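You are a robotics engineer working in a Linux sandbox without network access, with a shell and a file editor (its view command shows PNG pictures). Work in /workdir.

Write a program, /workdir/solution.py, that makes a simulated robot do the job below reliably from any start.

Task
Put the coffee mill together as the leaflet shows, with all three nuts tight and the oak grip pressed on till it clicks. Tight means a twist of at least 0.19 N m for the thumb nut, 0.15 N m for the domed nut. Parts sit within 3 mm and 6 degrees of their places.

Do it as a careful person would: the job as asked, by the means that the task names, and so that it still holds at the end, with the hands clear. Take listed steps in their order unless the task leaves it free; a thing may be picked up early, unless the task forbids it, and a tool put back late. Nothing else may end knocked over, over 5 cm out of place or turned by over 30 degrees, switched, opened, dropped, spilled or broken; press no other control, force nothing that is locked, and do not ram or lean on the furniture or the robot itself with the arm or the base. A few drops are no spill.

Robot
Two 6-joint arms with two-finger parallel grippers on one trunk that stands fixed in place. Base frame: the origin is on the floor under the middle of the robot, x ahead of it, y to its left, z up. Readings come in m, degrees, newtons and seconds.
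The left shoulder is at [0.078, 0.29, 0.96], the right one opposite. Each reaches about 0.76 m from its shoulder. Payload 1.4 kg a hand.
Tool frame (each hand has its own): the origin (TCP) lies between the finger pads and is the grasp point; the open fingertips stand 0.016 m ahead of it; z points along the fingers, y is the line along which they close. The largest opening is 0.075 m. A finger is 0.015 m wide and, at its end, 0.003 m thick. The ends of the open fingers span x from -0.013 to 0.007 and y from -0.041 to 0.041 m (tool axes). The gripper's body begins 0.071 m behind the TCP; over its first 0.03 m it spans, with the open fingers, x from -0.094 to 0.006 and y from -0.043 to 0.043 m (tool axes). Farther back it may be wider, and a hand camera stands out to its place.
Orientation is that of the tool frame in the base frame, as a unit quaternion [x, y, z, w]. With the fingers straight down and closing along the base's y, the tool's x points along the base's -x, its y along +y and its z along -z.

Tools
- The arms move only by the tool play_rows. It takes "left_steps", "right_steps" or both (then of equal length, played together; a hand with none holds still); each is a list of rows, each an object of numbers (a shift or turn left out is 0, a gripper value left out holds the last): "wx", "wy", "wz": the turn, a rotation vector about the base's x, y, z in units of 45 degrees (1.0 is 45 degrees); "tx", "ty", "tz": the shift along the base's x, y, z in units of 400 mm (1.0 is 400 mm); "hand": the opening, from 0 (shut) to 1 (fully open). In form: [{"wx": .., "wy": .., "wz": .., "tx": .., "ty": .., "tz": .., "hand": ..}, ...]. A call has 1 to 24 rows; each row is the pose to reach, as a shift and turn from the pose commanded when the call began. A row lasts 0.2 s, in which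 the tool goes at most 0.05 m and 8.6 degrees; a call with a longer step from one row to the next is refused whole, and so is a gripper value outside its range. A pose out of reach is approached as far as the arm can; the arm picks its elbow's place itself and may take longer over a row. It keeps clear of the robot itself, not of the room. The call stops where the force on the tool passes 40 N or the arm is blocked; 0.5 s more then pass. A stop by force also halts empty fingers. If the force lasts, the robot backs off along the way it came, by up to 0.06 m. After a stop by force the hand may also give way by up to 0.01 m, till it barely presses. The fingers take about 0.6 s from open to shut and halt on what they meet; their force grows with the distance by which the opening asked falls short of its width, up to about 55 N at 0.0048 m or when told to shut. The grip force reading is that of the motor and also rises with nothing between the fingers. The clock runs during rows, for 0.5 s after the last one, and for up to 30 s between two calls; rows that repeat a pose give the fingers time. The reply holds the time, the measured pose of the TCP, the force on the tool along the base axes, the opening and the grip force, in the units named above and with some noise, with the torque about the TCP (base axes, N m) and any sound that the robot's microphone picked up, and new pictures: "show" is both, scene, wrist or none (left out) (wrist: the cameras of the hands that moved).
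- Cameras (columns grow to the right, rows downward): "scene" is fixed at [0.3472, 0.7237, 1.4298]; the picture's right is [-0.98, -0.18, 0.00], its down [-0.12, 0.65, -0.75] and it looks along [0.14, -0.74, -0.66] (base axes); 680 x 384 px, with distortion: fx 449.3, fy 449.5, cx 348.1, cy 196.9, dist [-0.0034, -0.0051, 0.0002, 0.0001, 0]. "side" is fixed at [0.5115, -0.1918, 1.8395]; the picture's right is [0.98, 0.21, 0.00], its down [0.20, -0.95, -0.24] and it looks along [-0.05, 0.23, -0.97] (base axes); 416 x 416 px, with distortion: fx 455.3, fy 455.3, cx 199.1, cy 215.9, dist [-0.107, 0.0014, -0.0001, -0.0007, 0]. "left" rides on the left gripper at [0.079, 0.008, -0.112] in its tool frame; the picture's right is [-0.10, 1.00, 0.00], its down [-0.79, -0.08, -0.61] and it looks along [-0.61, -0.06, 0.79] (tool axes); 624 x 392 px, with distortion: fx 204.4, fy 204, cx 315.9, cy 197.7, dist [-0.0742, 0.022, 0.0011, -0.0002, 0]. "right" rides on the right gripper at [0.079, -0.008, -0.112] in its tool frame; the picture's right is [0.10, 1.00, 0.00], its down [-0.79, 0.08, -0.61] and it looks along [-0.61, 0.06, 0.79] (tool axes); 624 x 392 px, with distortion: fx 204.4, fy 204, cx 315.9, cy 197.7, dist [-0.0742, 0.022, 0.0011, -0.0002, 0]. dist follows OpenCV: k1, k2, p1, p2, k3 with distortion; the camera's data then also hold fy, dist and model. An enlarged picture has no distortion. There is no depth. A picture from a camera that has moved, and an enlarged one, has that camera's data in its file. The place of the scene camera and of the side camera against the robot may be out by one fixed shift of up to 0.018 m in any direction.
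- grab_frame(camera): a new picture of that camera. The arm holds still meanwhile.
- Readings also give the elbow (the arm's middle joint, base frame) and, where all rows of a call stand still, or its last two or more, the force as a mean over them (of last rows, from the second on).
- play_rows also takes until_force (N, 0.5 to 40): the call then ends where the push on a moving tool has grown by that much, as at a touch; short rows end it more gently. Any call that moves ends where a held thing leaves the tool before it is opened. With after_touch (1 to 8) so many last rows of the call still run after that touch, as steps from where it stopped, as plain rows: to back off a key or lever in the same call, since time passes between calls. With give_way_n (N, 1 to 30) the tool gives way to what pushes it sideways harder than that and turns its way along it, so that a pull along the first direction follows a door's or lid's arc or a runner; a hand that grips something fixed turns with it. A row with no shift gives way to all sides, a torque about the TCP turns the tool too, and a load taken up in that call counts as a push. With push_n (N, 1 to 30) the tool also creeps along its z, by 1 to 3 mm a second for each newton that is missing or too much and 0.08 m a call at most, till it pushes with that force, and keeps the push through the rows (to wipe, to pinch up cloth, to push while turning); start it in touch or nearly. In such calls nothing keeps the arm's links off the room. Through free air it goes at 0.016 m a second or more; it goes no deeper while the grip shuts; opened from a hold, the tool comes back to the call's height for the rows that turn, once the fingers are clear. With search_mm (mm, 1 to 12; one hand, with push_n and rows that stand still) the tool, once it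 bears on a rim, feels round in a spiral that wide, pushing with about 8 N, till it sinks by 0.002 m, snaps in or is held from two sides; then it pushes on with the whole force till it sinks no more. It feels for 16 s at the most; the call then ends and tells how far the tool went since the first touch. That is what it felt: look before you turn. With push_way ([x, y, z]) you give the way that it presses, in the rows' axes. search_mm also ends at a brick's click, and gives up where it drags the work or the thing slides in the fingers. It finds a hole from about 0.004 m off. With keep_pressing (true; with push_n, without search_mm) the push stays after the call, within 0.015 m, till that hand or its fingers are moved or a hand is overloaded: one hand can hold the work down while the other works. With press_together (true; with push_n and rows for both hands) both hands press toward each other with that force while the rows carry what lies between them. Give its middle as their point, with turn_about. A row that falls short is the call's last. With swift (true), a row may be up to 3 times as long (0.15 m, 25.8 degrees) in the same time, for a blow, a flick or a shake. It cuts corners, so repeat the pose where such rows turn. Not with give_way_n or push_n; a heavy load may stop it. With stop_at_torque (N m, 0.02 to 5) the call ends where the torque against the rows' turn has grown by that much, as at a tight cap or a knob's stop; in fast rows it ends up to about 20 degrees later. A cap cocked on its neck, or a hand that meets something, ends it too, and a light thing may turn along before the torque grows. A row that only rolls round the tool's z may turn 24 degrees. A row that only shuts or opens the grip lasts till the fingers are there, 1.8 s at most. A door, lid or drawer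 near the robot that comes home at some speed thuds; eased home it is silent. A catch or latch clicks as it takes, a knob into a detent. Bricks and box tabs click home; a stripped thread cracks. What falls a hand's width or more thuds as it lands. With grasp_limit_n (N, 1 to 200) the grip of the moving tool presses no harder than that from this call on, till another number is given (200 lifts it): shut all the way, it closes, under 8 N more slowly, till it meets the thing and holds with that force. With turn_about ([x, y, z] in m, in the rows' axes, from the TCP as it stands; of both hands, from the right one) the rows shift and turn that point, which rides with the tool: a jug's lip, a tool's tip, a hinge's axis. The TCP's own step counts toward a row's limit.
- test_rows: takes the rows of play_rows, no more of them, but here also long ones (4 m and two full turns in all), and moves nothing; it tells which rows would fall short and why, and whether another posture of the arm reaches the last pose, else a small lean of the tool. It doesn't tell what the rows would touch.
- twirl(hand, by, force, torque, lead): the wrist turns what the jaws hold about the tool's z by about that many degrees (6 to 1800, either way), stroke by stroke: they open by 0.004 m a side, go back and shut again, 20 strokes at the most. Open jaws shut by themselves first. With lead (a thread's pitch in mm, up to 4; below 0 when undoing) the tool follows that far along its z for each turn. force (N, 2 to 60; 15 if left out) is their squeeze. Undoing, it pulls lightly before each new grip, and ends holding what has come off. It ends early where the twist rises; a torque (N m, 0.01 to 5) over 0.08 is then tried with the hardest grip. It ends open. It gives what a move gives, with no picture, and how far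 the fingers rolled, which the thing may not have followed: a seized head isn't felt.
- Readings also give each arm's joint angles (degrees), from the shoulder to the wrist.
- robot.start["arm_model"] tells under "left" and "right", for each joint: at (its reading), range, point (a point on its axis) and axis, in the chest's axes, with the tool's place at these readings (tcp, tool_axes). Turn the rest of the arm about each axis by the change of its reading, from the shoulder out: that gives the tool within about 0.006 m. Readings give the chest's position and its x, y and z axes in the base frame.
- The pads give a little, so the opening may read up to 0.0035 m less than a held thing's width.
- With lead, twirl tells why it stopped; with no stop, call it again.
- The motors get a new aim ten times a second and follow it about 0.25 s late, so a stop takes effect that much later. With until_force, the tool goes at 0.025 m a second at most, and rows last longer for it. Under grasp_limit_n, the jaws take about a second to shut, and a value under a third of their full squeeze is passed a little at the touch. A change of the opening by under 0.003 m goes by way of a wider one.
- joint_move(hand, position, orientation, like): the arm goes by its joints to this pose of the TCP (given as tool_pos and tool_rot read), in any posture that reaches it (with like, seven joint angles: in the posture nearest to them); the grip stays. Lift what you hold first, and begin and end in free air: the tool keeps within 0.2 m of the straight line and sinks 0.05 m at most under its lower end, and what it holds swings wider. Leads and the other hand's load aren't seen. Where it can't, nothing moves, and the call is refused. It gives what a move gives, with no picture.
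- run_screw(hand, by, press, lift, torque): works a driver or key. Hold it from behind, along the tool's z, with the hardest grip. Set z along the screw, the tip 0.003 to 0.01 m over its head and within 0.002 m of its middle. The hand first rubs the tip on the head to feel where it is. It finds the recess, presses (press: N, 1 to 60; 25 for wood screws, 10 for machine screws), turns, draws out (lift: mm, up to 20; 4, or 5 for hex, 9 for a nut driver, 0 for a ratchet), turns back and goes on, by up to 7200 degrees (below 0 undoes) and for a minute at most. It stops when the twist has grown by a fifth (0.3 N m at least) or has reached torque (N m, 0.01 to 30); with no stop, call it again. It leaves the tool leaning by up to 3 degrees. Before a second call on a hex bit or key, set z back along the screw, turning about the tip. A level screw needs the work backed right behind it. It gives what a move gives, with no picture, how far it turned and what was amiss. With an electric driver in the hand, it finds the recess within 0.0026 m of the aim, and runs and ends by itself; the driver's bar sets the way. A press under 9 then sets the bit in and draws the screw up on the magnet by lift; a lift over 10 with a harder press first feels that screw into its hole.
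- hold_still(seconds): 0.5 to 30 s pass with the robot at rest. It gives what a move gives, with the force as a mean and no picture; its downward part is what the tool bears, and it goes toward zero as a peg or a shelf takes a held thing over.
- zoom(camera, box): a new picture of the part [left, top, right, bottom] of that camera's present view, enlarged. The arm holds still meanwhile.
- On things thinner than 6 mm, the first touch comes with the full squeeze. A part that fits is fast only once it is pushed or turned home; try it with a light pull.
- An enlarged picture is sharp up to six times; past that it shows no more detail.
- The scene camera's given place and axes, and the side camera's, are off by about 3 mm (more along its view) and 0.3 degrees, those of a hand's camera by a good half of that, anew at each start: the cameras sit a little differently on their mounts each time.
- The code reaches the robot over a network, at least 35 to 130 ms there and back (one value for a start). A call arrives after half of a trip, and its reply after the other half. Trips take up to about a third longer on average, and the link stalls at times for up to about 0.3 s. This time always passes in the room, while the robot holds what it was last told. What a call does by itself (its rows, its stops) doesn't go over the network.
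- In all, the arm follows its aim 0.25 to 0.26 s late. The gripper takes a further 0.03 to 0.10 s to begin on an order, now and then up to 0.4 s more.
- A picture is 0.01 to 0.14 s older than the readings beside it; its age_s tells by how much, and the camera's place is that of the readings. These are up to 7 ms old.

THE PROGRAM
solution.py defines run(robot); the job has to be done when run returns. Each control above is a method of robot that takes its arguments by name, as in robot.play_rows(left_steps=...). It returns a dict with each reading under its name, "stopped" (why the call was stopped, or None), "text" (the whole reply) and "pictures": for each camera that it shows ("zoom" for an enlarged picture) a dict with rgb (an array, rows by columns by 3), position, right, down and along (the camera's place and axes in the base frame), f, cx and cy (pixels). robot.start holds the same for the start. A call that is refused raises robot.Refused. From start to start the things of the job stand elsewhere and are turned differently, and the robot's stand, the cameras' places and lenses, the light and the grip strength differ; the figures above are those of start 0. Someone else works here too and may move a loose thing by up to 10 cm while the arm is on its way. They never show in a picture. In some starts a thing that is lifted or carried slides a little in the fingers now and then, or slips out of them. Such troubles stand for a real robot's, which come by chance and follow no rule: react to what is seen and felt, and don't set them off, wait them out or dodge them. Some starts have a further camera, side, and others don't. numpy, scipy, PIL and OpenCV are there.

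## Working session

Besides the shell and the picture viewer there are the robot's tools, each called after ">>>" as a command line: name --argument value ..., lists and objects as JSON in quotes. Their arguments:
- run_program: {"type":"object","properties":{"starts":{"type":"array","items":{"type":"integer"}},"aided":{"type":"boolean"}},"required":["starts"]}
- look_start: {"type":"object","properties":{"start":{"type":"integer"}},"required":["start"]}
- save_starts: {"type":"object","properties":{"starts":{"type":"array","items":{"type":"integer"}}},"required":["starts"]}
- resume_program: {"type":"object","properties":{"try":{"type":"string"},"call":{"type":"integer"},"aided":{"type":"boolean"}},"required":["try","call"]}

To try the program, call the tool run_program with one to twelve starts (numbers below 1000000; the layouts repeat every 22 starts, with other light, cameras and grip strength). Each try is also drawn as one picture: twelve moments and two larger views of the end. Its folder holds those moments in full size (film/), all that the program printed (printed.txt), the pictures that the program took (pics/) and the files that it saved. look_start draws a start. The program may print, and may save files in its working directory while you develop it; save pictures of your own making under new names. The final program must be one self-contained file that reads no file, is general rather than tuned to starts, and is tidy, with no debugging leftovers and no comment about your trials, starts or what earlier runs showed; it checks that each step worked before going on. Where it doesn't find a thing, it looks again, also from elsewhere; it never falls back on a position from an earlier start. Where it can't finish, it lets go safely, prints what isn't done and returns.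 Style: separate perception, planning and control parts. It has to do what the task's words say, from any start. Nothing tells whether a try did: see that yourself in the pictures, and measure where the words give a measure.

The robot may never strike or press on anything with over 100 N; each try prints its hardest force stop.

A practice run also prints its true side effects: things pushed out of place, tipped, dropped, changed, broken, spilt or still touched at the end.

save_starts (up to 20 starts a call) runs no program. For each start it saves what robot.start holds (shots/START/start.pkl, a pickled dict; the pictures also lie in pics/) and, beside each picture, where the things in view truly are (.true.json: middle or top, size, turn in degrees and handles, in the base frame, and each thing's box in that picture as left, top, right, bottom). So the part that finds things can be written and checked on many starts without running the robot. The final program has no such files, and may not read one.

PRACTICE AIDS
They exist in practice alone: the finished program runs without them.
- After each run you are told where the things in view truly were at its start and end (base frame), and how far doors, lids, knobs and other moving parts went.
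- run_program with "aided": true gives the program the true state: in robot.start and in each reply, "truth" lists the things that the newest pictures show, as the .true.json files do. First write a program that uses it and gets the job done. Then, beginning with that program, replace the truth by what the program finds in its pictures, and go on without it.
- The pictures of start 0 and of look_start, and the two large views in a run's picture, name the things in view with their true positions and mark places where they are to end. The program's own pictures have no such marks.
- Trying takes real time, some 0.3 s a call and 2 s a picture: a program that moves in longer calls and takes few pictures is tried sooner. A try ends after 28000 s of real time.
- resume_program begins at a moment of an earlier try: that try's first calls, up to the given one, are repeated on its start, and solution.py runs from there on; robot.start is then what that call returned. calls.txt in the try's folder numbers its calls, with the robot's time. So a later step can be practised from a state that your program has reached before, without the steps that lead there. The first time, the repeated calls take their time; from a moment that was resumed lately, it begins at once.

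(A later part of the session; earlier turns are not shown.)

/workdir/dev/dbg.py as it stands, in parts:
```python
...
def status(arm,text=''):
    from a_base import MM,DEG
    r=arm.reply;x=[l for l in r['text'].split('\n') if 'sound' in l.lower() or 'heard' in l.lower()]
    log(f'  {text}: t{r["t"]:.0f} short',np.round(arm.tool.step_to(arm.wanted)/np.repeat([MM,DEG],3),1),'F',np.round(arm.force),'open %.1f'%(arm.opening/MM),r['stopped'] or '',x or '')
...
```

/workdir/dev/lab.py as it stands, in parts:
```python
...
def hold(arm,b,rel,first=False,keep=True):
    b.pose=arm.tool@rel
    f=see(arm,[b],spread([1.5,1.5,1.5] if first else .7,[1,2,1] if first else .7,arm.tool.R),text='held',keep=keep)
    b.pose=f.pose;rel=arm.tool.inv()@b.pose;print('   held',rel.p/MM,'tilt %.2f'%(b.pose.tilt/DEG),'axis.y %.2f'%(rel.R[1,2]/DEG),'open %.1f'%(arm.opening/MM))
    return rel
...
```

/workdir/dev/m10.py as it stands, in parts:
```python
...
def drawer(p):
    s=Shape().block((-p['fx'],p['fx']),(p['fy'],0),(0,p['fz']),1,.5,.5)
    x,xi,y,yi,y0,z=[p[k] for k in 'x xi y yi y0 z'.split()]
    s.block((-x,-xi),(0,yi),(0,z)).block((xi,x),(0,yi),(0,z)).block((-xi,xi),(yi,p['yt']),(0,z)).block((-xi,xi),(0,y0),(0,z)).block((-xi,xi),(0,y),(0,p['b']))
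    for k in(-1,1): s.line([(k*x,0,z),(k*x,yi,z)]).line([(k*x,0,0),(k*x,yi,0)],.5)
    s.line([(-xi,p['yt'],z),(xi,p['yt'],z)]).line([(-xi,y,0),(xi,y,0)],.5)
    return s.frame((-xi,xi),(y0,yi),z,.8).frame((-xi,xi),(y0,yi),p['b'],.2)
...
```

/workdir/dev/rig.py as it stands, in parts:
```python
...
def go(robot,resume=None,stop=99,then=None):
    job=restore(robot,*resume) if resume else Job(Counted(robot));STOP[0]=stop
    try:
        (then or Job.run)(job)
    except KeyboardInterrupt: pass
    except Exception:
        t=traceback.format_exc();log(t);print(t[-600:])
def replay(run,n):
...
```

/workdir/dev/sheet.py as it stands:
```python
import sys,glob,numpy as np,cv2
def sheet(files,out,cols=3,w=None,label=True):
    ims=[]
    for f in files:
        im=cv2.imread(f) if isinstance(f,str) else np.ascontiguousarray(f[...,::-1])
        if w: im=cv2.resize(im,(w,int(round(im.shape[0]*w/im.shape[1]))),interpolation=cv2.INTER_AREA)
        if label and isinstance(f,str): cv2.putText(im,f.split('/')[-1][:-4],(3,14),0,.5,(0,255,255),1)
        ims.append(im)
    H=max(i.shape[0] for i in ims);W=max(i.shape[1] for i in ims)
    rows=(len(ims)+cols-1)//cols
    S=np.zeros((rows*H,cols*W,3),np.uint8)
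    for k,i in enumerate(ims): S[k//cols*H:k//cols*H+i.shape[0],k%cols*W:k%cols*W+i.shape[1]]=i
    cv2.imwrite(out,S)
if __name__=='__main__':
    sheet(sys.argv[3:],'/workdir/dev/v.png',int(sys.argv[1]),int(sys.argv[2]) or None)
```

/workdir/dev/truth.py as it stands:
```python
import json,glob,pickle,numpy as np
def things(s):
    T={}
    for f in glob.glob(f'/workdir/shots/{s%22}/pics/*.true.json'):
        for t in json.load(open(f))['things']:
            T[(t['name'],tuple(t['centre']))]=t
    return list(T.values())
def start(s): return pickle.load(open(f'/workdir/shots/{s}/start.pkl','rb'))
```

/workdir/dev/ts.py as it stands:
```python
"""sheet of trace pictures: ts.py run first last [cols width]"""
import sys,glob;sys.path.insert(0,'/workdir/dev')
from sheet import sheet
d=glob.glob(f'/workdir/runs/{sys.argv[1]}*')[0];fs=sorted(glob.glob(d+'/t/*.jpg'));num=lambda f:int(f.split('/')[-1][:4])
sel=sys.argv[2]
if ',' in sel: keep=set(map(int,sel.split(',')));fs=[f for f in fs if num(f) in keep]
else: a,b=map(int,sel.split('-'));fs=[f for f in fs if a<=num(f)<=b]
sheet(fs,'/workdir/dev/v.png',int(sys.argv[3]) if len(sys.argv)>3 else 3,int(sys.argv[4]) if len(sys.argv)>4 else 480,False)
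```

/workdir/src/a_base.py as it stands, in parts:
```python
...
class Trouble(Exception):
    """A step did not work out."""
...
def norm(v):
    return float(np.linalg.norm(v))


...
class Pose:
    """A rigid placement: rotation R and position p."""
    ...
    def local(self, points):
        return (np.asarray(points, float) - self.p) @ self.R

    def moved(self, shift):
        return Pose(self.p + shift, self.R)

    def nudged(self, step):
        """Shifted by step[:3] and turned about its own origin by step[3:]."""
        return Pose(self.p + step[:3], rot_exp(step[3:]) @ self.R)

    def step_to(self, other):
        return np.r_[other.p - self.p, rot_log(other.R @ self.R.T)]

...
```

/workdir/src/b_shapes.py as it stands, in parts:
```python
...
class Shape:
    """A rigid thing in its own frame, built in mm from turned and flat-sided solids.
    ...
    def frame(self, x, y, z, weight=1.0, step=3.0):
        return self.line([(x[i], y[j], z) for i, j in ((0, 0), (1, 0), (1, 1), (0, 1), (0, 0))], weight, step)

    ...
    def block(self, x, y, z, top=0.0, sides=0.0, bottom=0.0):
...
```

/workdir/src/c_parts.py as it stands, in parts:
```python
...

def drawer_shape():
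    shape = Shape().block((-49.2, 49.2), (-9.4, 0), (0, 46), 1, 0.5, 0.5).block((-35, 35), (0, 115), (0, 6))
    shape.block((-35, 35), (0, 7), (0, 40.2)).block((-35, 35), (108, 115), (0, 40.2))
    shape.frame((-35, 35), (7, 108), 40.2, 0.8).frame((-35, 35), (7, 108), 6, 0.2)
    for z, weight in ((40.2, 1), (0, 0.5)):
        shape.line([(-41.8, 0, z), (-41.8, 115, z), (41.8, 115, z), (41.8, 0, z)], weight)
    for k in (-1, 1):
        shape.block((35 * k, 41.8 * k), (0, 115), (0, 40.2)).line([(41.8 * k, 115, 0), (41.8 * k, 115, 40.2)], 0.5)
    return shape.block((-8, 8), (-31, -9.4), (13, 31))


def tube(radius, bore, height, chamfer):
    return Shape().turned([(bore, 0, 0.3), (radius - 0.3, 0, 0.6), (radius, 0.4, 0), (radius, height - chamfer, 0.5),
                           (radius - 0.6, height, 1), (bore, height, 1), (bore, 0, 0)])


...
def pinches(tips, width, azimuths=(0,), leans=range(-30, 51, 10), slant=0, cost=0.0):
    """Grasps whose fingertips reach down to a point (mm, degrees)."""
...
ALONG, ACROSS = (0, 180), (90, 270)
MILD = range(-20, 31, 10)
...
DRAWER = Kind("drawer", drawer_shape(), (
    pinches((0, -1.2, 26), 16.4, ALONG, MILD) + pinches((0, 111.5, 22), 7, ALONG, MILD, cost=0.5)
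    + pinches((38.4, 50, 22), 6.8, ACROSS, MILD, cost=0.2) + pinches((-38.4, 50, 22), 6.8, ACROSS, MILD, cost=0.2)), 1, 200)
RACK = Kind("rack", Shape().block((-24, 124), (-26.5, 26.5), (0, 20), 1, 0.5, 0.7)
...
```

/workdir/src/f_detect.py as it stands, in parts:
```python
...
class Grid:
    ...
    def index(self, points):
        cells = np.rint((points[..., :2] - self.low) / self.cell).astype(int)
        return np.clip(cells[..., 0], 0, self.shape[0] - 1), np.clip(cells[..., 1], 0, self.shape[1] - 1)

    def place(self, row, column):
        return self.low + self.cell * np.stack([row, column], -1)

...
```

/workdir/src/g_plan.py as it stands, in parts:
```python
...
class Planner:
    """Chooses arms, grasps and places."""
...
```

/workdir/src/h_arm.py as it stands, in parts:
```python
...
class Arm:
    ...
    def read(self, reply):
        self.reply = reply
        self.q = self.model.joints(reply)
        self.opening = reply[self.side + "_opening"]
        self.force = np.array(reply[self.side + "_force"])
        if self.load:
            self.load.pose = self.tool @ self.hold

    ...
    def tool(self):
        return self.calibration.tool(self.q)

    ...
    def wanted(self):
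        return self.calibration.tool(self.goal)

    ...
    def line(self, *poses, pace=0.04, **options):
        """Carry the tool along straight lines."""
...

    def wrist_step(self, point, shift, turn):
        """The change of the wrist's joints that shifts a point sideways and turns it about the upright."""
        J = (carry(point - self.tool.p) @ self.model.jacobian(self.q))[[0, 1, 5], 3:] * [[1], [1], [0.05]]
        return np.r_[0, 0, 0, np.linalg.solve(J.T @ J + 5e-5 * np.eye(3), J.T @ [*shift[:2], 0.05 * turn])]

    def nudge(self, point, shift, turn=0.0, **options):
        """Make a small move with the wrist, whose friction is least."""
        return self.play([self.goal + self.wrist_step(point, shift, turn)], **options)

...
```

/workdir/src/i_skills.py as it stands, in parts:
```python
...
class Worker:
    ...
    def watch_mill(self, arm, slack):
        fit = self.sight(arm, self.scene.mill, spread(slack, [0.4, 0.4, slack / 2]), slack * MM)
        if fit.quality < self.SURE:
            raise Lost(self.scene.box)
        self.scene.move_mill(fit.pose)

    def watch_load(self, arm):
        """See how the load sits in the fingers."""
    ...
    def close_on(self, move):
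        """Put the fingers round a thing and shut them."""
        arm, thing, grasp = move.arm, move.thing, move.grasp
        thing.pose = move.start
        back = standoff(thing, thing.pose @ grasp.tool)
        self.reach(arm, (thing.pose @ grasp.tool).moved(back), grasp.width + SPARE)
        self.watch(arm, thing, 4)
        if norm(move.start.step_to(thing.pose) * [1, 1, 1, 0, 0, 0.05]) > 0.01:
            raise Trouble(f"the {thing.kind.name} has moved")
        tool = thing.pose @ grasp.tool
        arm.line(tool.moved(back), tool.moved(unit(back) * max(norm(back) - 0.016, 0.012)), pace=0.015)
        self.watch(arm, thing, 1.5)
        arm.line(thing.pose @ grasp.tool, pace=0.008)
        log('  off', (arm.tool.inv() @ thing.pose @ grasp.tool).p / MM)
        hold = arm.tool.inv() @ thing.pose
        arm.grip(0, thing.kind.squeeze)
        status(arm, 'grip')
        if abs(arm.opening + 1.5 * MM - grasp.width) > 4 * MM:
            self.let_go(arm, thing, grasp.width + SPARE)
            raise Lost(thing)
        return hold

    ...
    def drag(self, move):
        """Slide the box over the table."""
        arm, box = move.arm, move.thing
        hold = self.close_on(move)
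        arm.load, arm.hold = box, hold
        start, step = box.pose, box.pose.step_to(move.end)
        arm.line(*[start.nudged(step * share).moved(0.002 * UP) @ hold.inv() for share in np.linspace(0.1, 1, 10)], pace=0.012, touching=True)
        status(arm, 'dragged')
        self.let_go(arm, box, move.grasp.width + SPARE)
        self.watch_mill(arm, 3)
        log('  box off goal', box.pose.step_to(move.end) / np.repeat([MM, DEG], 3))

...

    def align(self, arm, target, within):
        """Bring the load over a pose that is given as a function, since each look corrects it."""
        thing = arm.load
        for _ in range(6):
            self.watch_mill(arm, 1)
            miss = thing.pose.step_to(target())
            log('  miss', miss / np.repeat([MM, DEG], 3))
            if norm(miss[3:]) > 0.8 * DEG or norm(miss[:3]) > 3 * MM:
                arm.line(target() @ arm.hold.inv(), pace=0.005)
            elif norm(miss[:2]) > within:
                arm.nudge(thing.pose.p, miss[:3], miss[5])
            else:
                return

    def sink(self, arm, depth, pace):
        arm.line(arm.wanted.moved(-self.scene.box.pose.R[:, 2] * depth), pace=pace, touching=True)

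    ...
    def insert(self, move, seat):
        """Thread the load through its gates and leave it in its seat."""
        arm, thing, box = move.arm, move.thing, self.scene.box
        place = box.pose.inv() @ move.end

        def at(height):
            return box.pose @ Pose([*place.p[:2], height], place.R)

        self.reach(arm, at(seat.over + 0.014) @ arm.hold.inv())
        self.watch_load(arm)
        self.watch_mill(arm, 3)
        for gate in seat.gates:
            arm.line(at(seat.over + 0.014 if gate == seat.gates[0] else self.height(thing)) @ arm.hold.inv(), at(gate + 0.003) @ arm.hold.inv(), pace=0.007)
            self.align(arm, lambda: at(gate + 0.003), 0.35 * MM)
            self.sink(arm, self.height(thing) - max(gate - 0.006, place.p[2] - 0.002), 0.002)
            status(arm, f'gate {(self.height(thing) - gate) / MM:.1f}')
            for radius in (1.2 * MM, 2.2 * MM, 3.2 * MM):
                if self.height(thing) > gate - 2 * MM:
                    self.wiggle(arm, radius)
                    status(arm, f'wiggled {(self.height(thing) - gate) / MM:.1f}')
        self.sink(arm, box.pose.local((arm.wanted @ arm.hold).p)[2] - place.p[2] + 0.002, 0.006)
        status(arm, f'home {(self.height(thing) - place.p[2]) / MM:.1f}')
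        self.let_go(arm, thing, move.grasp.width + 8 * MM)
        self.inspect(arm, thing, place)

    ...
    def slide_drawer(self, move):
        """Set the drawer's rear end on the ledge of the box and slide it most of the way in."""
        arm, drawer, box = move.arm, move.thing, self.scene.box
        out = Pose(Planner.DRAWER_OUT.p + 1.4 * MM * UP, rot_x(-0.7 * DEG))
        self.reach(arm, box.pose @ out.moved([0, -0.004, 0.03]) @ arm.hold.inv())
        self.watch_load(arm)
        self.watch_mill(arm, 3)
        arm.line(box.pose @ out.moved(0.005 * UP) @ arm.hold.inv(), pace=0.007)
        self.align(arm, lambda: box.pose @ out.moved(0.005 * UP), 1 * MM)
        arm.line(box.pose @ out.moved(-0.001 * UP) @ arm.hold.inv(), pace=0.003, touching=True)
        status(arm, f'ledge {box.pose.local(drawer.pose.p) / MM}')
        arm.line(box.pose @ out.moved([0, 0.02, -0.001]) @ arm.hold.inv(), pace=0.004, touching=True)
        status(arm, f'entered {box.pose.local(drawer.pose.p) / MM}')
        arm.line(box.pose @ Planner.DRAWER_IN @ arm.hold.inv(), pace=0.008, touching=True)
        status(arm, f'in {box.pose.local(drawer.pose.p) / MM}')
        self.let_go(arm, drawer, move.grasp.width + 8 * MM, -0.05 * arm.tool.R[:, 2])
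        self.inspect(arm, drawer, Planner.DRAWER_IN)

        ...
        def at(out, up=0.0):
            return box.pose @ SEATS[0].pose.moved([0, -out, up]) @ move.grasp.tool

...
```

View /workdir/dev/v.png

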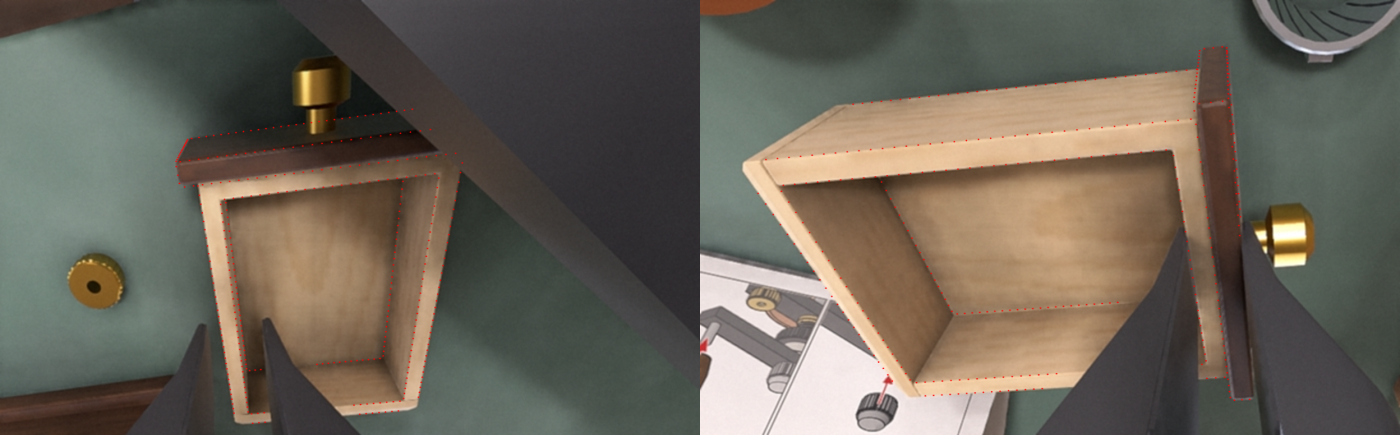

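```bash
cd /workdir; python - <<'E'
p='src/c_parts.py';s=open(p).read()
a=s.index("def drawer_shape");b=s.index("def tube(")
s=s[:a]+'''def drawer_shape():
    shape = Shape().block((-49.3, 49.3), (-7.4, 0), (0, 45.3), 1, 0.5, 0.5).block((-37.2, 37.2), (0, 114), (0, 4.4))
    shape.block((-37.2, 37.2), (0, 7), (0, 39.6)).block((-37.2, 37.2), (108.2, 114.5), (0, 39.6))
    shape.frame((-37.2, 37.2), (7, 108.2), 39.6, 0.8).frame((-37.2, 37.2), (7, 108.2), 4.4, 0.2)
    shape.line([(-40, 114.6, 39.6), (40, 114.6, 39.6)], 0.7).line([(-40, 115.5, 0), (40, 115.5, 0)], 0.3)
    for k in (-1, 1):
        shape.block((37.2 * k, 44.1 * k), (0, 114), (0, 39.6))
        shape.line([(44.1 * k, 0, 39.6), (44.1 * k, 110, 39.6)]).line([(44.1 * k, 0, 0), (44.1 * k, 110, 0)], 0.5)
    return shape.block((-8, 8), (-30.5, -7.4), (13, 31))


'''+s[b:]
s=s.replace("""    pinches((0, -1.2, 26), 16.4, ALONG, MILD) + pinches((0, 111.5, 22), 7, ALONG, MILD, cost=0.5)
    + pinches((38.4, 50, 22), 6.8, ACROSS, MILD, cost=0.2) + pinches((-38.4, 50, 22), 6.8, ACROSS, MILD, cost=0.2)), 1, 200)""",
"""    pinches((0, -0.2, 27), 14.4, ALONG, MILD) + pinches((0, 111.7, 22), 7, ALONG, MILD, cost=0.5)
    + pinches((40.6, 45, 22), 7, ACROSS, MILD, cost=0.2) + pinches((-40.6, 45, 22), 7, ACROSS, MILD, cost=0.2)), 1, 200)""")
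open(p,'w').write(s)
p='src/h_arm.py';s=open(p).read()
s=s.replace('''    def wrist_step(''','''    def settle(self, pose, within, pace):
        """Go to a pose in free air, and once or twice more if the tool comes to rest off it."""
        for _ in range(3):
            self.line(pose, pace=pace)
            if norm(self.tool.p - pose.p) < within:
                return

    def wrist_step(''')
open(p,'w').write(s)
p='src/i_skills.py';s=open(p).read()
s=s.replace("arm.line(thing.pose @ grasp.tool, pace=0.008)","arm.settle(thing.pose @ grasp.tool, 1.7 * MM, 0.008)")
s=s.replace("""        status(arm, 'dragged')
""","""        arm.line(arm.wanted.nudged(box.pose.step_to(move.end) * [1, 1, 0, 0, 0, 1]), pace=0.006, touching=True)
        status(arm, 'dragged')
""")
a=s.index("    def align(");b=s.index("    def sink(")
s=s[:a]+'''    def align(self, arm, place, within, point=(0, 0, 0)):
        """Bring the load to a pose in the box's frame, minding most a point of it."""
        thing, box, mark = arm.load, self.scene.box, Pose(point)
        for _ in range(6):
            self.watch_mill(arm, 1)
            miss = (thing.pose @ mark).step_to(box.pose @ place @ mark)
            log('  miss', miss / np.repeat([MM, DEG], 3))
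            if norm(miss[3:]) > 1.2 * DEG or norm(miss[:3]) > 3.5 * MM:
                arm.line(box.pose @ place @ arm.hold.inv(), pace=0.005)
            elif norm(miss[:2]) > within:
                arm.nudge(thing.pose(point), miss[:3], miss[5])
            else:
                return

'''+s[b:]
s=s.replace("self.align(arm, lambda: at(gate + 0.003), 0.35 * MM)","self.align(arm, Pose([*place.p[:2], gate + 0.003], place.R), 0.35 * MM)")
a=s.index("        arm.line(box.pose @ out.moved(0.005 * UP)");b=s.index("        arm.line(box.pose @ Planner.DRAWER_IN @")
s=s[:a]+'''        for _ in range(3):
            arm.line(box.pose @ out.moved(0.004 * UP) @ arm.hold.inv(), pace=0.007)
            self.align(arm, out.moved(0.004 * UP), 1.2 * MM, (0, 0.115, 0))
            self.sink(arm, box.pose.local(drawer.pose([0, 0.115, 0]))[2] - 0.010, 0.003)
            status(arm, f'ledge {box.pose.local(drawer.pose([0, 0.115, 0])) / MM}')
            arm.line(arm.wanted.moved(0.016 * box.pose.R[:, 1]), pace=0.004, touching=True)
            status(arm, f'entered {box.pose.local(drawer.pose([0, 0.115, 0])) / MM}')
            if box.pose.local(drawer.pose.p)[1] > out.p[1] + 0.008:
                break
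            self.watch_load(arm)
        else:
            raise Trouble("the drawer does not enter the box")
'''+s[b:]
open(p,'w').write(s)
E
python dev/dry.py 20 | tail -1
```

```text
cpu 11 sim 478
```

>>> resume_program --try "020_start20" --call 84

```text
start 20: the program ran to its end; ended at 407 s after 245 calls; force stops 0; side effects: none; picture: runs/022_start20/film.png
truly, at the start (base frame, m): mill box middle [0.423, 0.115, 0.816], turned 133.0 degrees; grounds drawer middle [0.219, 0.134, 0.763], turned -50.0 degrees; ring burr middle [0.291, 0.419, 0.75], turned -33.0 degrees; burr spindle middle [0.65, 0.047, 0.82], turned -60.0 degrees; copper hopper middle [0.398, 0.303, 0.76], turned 36.0 degrees; iron bridge middle [0.589, -0.122, 0.748], turned 6.0 degrees; coil spring middle [0.473, -0.04, 0.748], turned 107.0 degrees; grind wheel middle [0.436, -0.14, 0.746], turned -122.0 degrees; nylon collar middle [0.579, 0.134, 0.745], turned -78.0 degrees; iron crank middle [0.529, 0.002, 0.757], turned -72.0 degrees; long brass spacer middle [0.416, -0.066, 0.761], turned -115.0 degrees; long brass spacer middle [0.478, -0.165, 0.761], turned -149.0 degrees; domed nut middle [0.5, -0.214, 0.751], turned 127.0 degrees; oak grip middle [0.499, 0.245, 0.758], turned 123.0 degrees; thumb nut middle [0.287, 0.056, 0.746], turned 80.0 degrees; thumb nut middle [0.342, -0.07, 0.746], turned -106.0 degrees
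truly, at the end (base frame, m): mill box middle [0.28, 0.086, 0.816], turned 178.0 degrees; grounds drawer middle [0.282, 0.117, 0.777], turned 178.0 degrees; ring burr middle [0.282, 0.081, 0.834], turned 170.0 degrees; burr spindle middle [0.286, 0.077, 0.881], turned -97.0 degrees; copper hopper middle [0.281, 0.084, 0.858], turned 6.0 degrees; iron bridge middle [0.589, -0.122, 0.748], turned 6.0 degrees; coil spring middle [0.473, -0.04, 0.748], turned 107.0 degrees; grind wheel middle [0.436, -0.14, 0.746], turned -122.0 degrees; nylon collar middle [0.579, 0.134, 0.745], turned -78.0 degrees; iron crank middle [0.529, 0.002, 0.757], turned -72.0 degrees; long brass spacer middle [0.334, 0.083, 0.849], turned -77.0 degrees; long brass spacer middle [0.233, 0.11, 0.835], turned 152.0 degrees; domed nut middle [0.5, -0.214, 0.751], turned 127.0 degrees; oak grip middle [0.499, 0.245, 0.758], turned 123.0 degrees; thumb nut middle [0.313, -0.026, 0.746], turned 60.0 degrees; thumb nut middle [0.342, -0.07, 0.746], turned -106.0 degrees
()
    ~~~~^^
  File "/workdir/src/j_job.py", line 64, in <lambda>
    steps = [self.survey, self.make_room] + [lambda seat=seat: self.fit(seat) for seat in SEATS]
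                                                               ~~~~~~~~^^^^^^
  File "/workdir/src/j_job.py", line 50, in fit
    move, seats = worker.planner.next_move(seat, self.reserved)
                  ~~~~~~~~~~~~~~~~~~~~~~~~^^^^^^^^^^^^^^^^^^^^^
  File "/workdir/src/g_plan.py", line 215, in next_move
    raise Trouble(f"no arm reaches the place of the {seat.kind.name}")
a_base.Trouble: no arm reaches the place of the bridge
```

```bash
cd /workdir; sed -i 's/print(t\[-600:\])/print(t.strip().split("\\n")[-1])/' dev/rig.py; awk '$1>=126' runs/022_start20/log.txt | grep -v 'travel\|lift\|^ \|^$\|CHECK' | sed 's/  */ /g; s/\[ /[/g' | cut -c1-130 | head -150
```

```text
126 grip: t140 short [0.3 -3.3 -0.9 -0.4 0.3 -0.4] F [0. 2. -0.] open 40.2 
129 dragged: t150 short [-8.2 -1.5 0.3 -0.3 0.6 0.8] F [4. 4. -1.] open 40.2 
132 see box q0.86 n570 d [2.5 -4.5 -2.5 -0.3 0.7 -0.6]
132 box off goal [-4.74 3.48 0.36 -0.05 -0.08 0.41]
132 MOVE drawer True 0.82 left [0.36 0.46 0.74] lean 0.09
135 see drawer q0.82 n283 d [0.5 -2.3 -0.4 0. 0.2 -0.1]
137 see drawer q0.84 n281 d [-0.6 0.9 -0.3 -0.1 -0.2 -0. ]
140 off [1.78 0.83 0.71]
141 grip: t166 short [0.5 0.1 -0.2 0. -0.1 0.1] F [0. -2. 0.] open 14.4 
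143 see drawer q0.85 n246 d [0.9 0.5 -0.2 0.2 0.1 0.3]
145 see drawer q0.83 n247 d [-0.1 0.2 0. -0.1 0. -0. ]
146 see box q0.79 n432 d [0.7 -2.7 0. -0.2 0. -0.2]
148 see box q0.79 n419 d [0.8 0.1 -0.1 -0. 0. 0.1]
148 miss [-0.02 -0.85 -0.62 -0.11 -0.18 -0.1 ]
149 ledge [-0.31 -70.38 13.01]: t176 short [-0.5 -0.6 -2.9 0.1 0.1 0.1] F [0. 1. 1.] open 14.4 
150 entered [-0.63 -57.44 12.94]: t178 short [-0.8 -3.7 -2.6 0.2 0.1 0. ] F [-0. 2. 2.] open 14.4 
151 in [0.45 -103.74 13.35]: t180 short [0.4 -1.5 -1.4 -0.3 0.1 0.2] F [-1. 1. -1.] open 14.4 
154 see box q0.79 n576 d [-0.3 0.4 0.4 0.1 0. 0.3]
155 see drawer q0.75 n156 d [-0.4 3.5 0.7 0.4 0.1 0.5]
155 SEATED drawer [0.18 -4.83 1.51 -0.58 -0.01 0. ]
157 see box q0.81 n538 d [0.7 0.3 -0.1 -0. -0.1 0. ]
159 pushed: t190 short [1.4 -7.9 0.2 -1.8 -0.1 0.3] F [-1. 2. 1.] open 0.0 
161 see box q0.76 n545 d [-0.2 -0.7 0.1 -0.2 0. -0. ]
162 see drawer q0.44 n77 d [1.6 0.8 0.2 2.4 1.2 -0.8]
162 SEATED drawer [-1.66 -1.53 0.23 -2.52 -1.26 -0.75]
162 MOVE ring burr True 3.26 left [0.29 0.42 0.74] lean 50.29
164 see ring burr q0.85 n130 d [3.6 0.7 -3. 0. -0.1 0.1]
166 see ring burr q0.84 n127 d [0.8 0.8 -0.7 0.1 -0. -0. ]
167 off [1.2 0.14 -0.52]
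168 grip: t200 short [-1.4 0.6 0.1 0.3 0.2 0.1] F [0. -0. 0.] open 45.2 
170 see ring burr q0.83 n121 d [0.7 3. -0.6 0.3 0.1 -0.3]
173 see ring burr q0.76 n121 d [-0. -0.5 -0.1 -0. -0. -0.3]
174 see box q0.71 n404 d [0.5 -2.4 -0.5 0.2 -0.1 -0.4]
176 see box q0.72 n373 d [0.8 0.2 -0.1 -0. -0. 0.1]
176 miss [0.49 -0.42 0.89 -0.08 -0.39 0.15]
178 see box q0.73 n373 d [0.2 0.1 0.2 -0. 0. 0.1]
178 miss [0.49 -0.47 0.89 -0.11 -0.39 0.19]
180 see box q0.74 n390 d [0.3 0.3 -0. 0. -0. 0.1]
180 miss [-3.59 1.86 -1.53 0.5 0.45 0. ]
182 see box q0.73 n385 d [-0.9 -0.8 0.1 -0. -0. -0.2]
182 miss [-0.99 0.08 -0.51 0.06 -0.05 0.09]
184 see box q0.72 n375 d [0.1 0.4 -0. -0. 0.1 0.1]
184 miss [0.04 -0.21 -0.02 0.02 -0.42 -0.16]
185 gate 0.2: t218 short [0.2 0.7 -6.1 0.5 -0.1 0.1] F [-3. 6. 10.] open 45.2 
186 wiggled -0.0: t222 short [-1.6 3.1 -5.8 1.1 0.6 0.5] F [-1. 1. 1.] open 45.2 
187 wiggled -0.2: t226 short [-3.5 3.8 -5.6 1.3 1.3 0.7] F [0. 1. 1.] open 45.2 
188 wiggled -0.1: t230 short [-4.1 3.7 -5.7 1.2 1.4 0.6] F [0. -0. 0.] open 45.2 
189 home 11.5: t231 short [-7.8 8.6 -13.1 2.5 2.5 1.2] F [-0. 2. 6.] open 45.2 
192 see box q0.74 n399 d [0.8 1.6 0.1 0.2 -0.1 0.2]
193 see ring burr q0.49 n128 d [0.1 0.5 0.8 0.8 0.9 -2.8]
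193 SEATED ring burr [-8.62 10.25 12.29 1.9 1.07 -4.08]
193 MOVE spindle True 1.51 left [0.65 0.05 0.75] lean 50.15
195 see spindle q0.75 n160 d [7.5 -3.7 -0.8 0. 0.3 -2.6]
197 see spindle q0.69 n144 d [1.4 2.2 -0.4 -0.6 0.2 -0.7]
199 off [0.89 0.15 0.78]
200 grip: t244 short [0.5 0.8 -0.4 -0.1 -0.1 -0. ] F [-1. 0. 0.] open 11.0 
202 see spindle q0.61 n151 d [-1.7 -0.9 0.2 -1. -0.3 0.3]
204 see spindle q0.52 n142 d [0.1 2.8 0.4 1.9 0.5 -0.1]
205 see box q0.74 n370 d [-2.8 -0.9 0.3 -0.1 0.1 -0.2]
207 see box q0.68 n506 d [1.1 -0.2 -0.1 -0. 0. 0. ]
207 miss [-1.58 1.73 -2.27 0.31 0.56 0.17]
209 see box q0.68 n503 d [-0.1 0.1 0.2 0. -0.1 0. ]
209 miss [-1.88 1.41 -2.37 0.33 0.55 -0.11]
211 see box q0.68 n506 d [-0.1 -0. -0.1 -0. 0. 0. ]
211 miss [-1.42 1.29 -2.21 0.26 0.52 0.08]
213 see box q0.68 n499 d [0.5 0.4 -0.1 0. -0. 0. ]
213 miss [-0.64 0.52 -2.59 0.26 0.43 -0.1 ]
215 see box q0.69 n496 d [-0. 0.3 -0.1 0. 0.1 0.1]
215 miss [0.58 0.11 -2.36 0.14 0.33 0.28]
217 see box q0.69 n498 d [0.5 0.3 0.1 -0. -0. 0.1]
217 miss [-0.19 -0.47 -2.78 0.12 0.44 0.04]
219 gate 3.0: t262 short [-2.6 2.8 -8.8 0.8 1.2 0.2] F [-1. 0. 2.] open 10.8 
220 wiggled 0.3: t266 short [-2.4 2.1 -6.1 0.9 1.1 -0.1] F [0. -2. 0.] open 10.8 
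221 wiggled 0.3: t270 short [-2.8 1.8 -6.1 0.9 1.2 0.2] F [-1. -0. -0.] open 10.8 
222 wiggled 0.1: t274 short [-2.4 2. -6. 0.9 1.1 0.1] F [0. -1. 0.] open 10.8 
223 home 11.7: t276 short [-5.6 5.1 -13.4 1.6 1.9 0.2] F [-1. 1. 4.] open 11.0 
226 see box q0.67 n579 d [-2.1 1.4 -0.2 0.1 -0. -0.1]
227 see spindle q0.61 n135 d [-2.3 -0.1 -3.4 1.9 1.4 -1.1]
227 SEATED spindle [-8.44 9.02 8.58 0.2 0.73 -1.11]
227 MOVE spacer True 1.91 left [0.42 -0.06 0.74] lean 20.07
229 see spacer q0.85 n66 d [0.4 -0.8 1. -0.7 -0.6 -0. ]
231 see spacer q0.87 n64 d [1.4 0.9 -0.2 -0.2 -0.1 -0. ]
234 off [0.3 0.17 0.68]
235 grip: t289 short [-0.3 1.5 -1.5 0.1 0.1 0. ] F [0. 0. 0.] open 14.4 
237 see spacer q0.81 n55 d [-0.2 0.8 -1.8 -0.1 0.2 -0. ]
239 see spacer q0.82 n54 d [0.3 0. -0.3 0.1 0.2 0. ]
240 see box q0.46 n542 d [0.3 1.3 0.5 0.2 0.2 0.2]
242 see box q0.47 n537 d [-1.2 -1.4 -0.3 -0.1 -0.1 -0.4]
242 miss [1.71 -0.59 1.28 -0.25 -0.31 -0.47]
244 see box q0.47 n533 d [0.8 0.7 0.3 -0.1 0.2 0.2]
244 miss [0.75 -0.82 1.43 -0.47 0.21 0.29]
246 see box q0.48 n537 d [0.1 0.2 -0.2 -0. -0. 0. ]
246 miss [0.58 -0.25 1.4 -0.4 0.18 0.05]
248 see box q0.47 n539 d [-0.7 -0.1 0.1 0.1 -0. -0.1]
248 miss [0.53 -0.36 1.44 -0.31 0.14 0.11]
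250 see box q0.47 n539 d [-0. -0. 0. -0. 0. -0.]
250 miss [0.57 -0.32 1.43 -0.36 0.17 0.08]
252 see box q0.48 n537 d [-0.1 0.1 0.1 0.1 0. 0. ]
252 miss [0.61 -0.37 1.46 -0.31 0.21 0.11]
254 gate -8.4: t304 short [0.9 -0.1 2.3 0.1 -0.3 -0. ] F [-0. 0. 0.] open 13.6 
255 home 1.9: t307 short [0.7 1.2 -3.9 0.1 -0.2 -0.1] F [-2. 2. 6.] open 13.8 
258 see box q0.53 n576 d [0.4 -1.4 -0. 0.1 -0.2 0.1]
259 see spacer q0.76 n62 d [-1.7 0.3 2.2 -0.6 -1.6 -0. ]
259 SEATED spacer [3.41 -0.47 3.87 0.4 1.44 -0. ]
259 MOVE spacer True 1.67 right [0.48 -0.16 0.74] lean 10.13
262 see spacer q0.88 n65 d [-0.4 -0.2 4.5 0.3 -0.8 0. ]
264 see spacer q0.87 n67 d [0.3 -0.2 -0.5 0. -0.3 -0. ]
265 off [-0.11 0.84 -0.58]
266 grip: t321 short [-0.5 0.3 0.1 -0.1 0.1 0.1] F [-2. 0. -0.] open 14.2 
268 see spacer q0.89 n60 d [-0.2 -0.9 -0.4 0.1 0.2 0. ]
270 see spacer q0.87 n60 d [0. -0. 0. -0. -0.1 0. ]
271 see box q0.62 n834 d [0. 2.7 1.1 -0.3 -0. -0. ]
273 see box q0.63 n856 d [-0.6 0.4 -0.2 -0.1 -0.1 0.1]
273 miss [-1.61 0.31 -6.6 -0.6 -0.01 -0.02]
275 see box q0.62 n846 d [-0.4 0. -0.2 -0. 0. 0.1]
275 miss [-1.45 0.21 -0.35 -0.23 0.29 0.3 ]
277 see box q0.63 n846 d [-0.2 -0. 0.1 0. 0.2 -0. ]
277 miss [-1.35 0.19 -0.31 -0.24 0.31 -0.01]
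279 see box q0.62 n846 d [0.1 -0.1 -0. 0. -0. -0.1]
279 miss [-1.12 0.04 -0.3 -0.24 0.29 0.21]
281 see box q0.62 n847 d [0.1 0.3 0.2 0.1 0.1 0. ]
281 miss [0.37 -0.57 -0.31 -0.42 -0.12 -0.11]
283 see box q0.62 n847 d [1.4 -0.6 0. 0. -0.1 -0.2]
283 miss [0.35 -0.59 -0.28 -0.41 -0.09 -0.07]
285 gate 2.6: t338 short [0.5 -0.2 -8.6 -0.6 0.3 -0.1] F [1. -0. 7.] open 14.0 
286 wiggled 2.7: t342 short [1.4 -0.6 -8.7 -1. 0.3 -0.1] F [-0. -0. 3.] open 14.0 
287 wiggled 2.6: t346 short [0.4 -0.2 -8.5 -0.9 0.3 -0. ] F [-1. -0. 3.] open 14.0 
288 wiggled 2.6: t350 short [-0.2 0.2 -8.6 -1. 0.2 0.3] F [0. -0. 2.] open 14.0 
289 home 13.0: t354 short [-7.3 -15.2 -14.7 -4.2 2.2 0.2] F [1. 2. 6.] open 10.8 
292 see box q0.63 n822 d [-1.6 0.9 0.3 -0. -0.1 0.2]
293 see spacer q0.29 n55 d [1.1 -1.6 0.8 1.2 0.6 0.1]
293 SEATED spacer [-10.96 -16.15 13.54 -5.8 1.24 -0.4 ]
293 MOVE hopper True 0.51 left [0.4 0.3 0.74] lean 27.99
296 see hopper q0.82 n288 d [0.6 2.8 0.3 -0.2 0.1 0. ]
298 see hopper q0.82 n289 d [0.7 0.3 -0.3 0.1 -0.1 0. ]
301 off [-4.22 -1.33 -1.23]
302 grip: t371 short [0.6 1.2 -0.2 0.1 -0.3 0.3] F [-2. -1. -0.] open 4.8 
304 see hopper q0.51 n245 d [1.3 -1.6 -1.2 -0.3 -3.1 1. ]
306 see hopper q0.56 n246 d [-0. 0. -0.1 0.1 -0. 0. ]
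307 see box q0.46 n908 d [-0.9 -3.9 -1.4 -0.2 -0.1 -0.1]
309 see box q0.46 n730 d [1.7 1.2 1.2 0. -0. 0.1]
309 miss [-0.71 4.67 0.9 0.55 0.48 0.17]
311 see box q0.45 n732 d [1.5 0.9 -0.3 -0.1 -0.1 0.1]
311 miss [-0.75 3.21 0.07 0.4 0.52 0.13]
313 see box q0.45 n728 d [-0.6 1.1 0.5 0.1 0.1 0.2]
313 miss [-0.78 4.09 0.63 0.43 0.34 0.03]
315 see box q0.45 n730 d [0. 0.6 0.1 0.2 -0. 0. ]
315 miss [-0.82 3.46 -1.09 0.45 0.24 -0.03]
317 see box q0.44 n730 d [-0.6 -0.1 -1.5 0.3 0.1 -0.4]
317 miss [-0.63 1.8 -2.46 1.12 -0.11 -0.31]
```

```bash
cd /workdir; python dev/ts.py 022 173,184,192,193 2 624
```

```text
(no output)
```

View /workdir/dev/v.png

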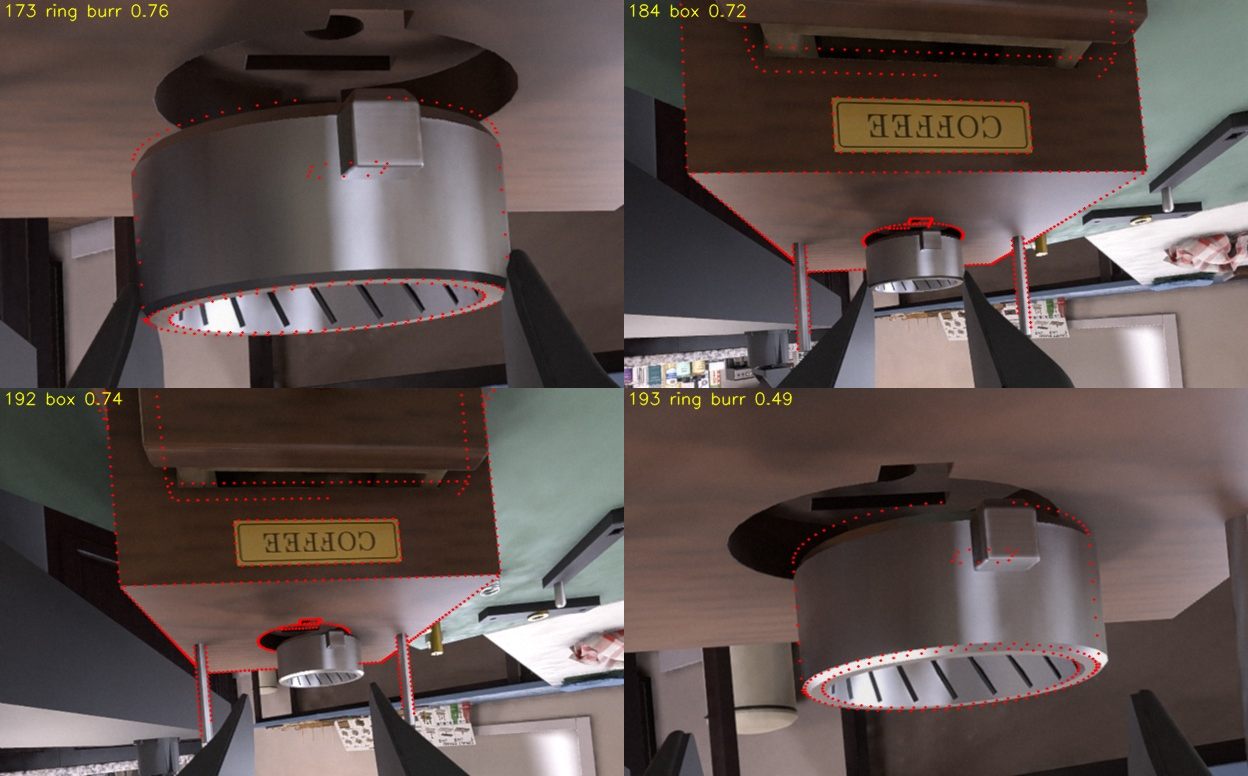

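```bash
cd /workdir; python dev/ts.py 022 166,170,202,268,283,304 3 520
```

```text
(no output)
```

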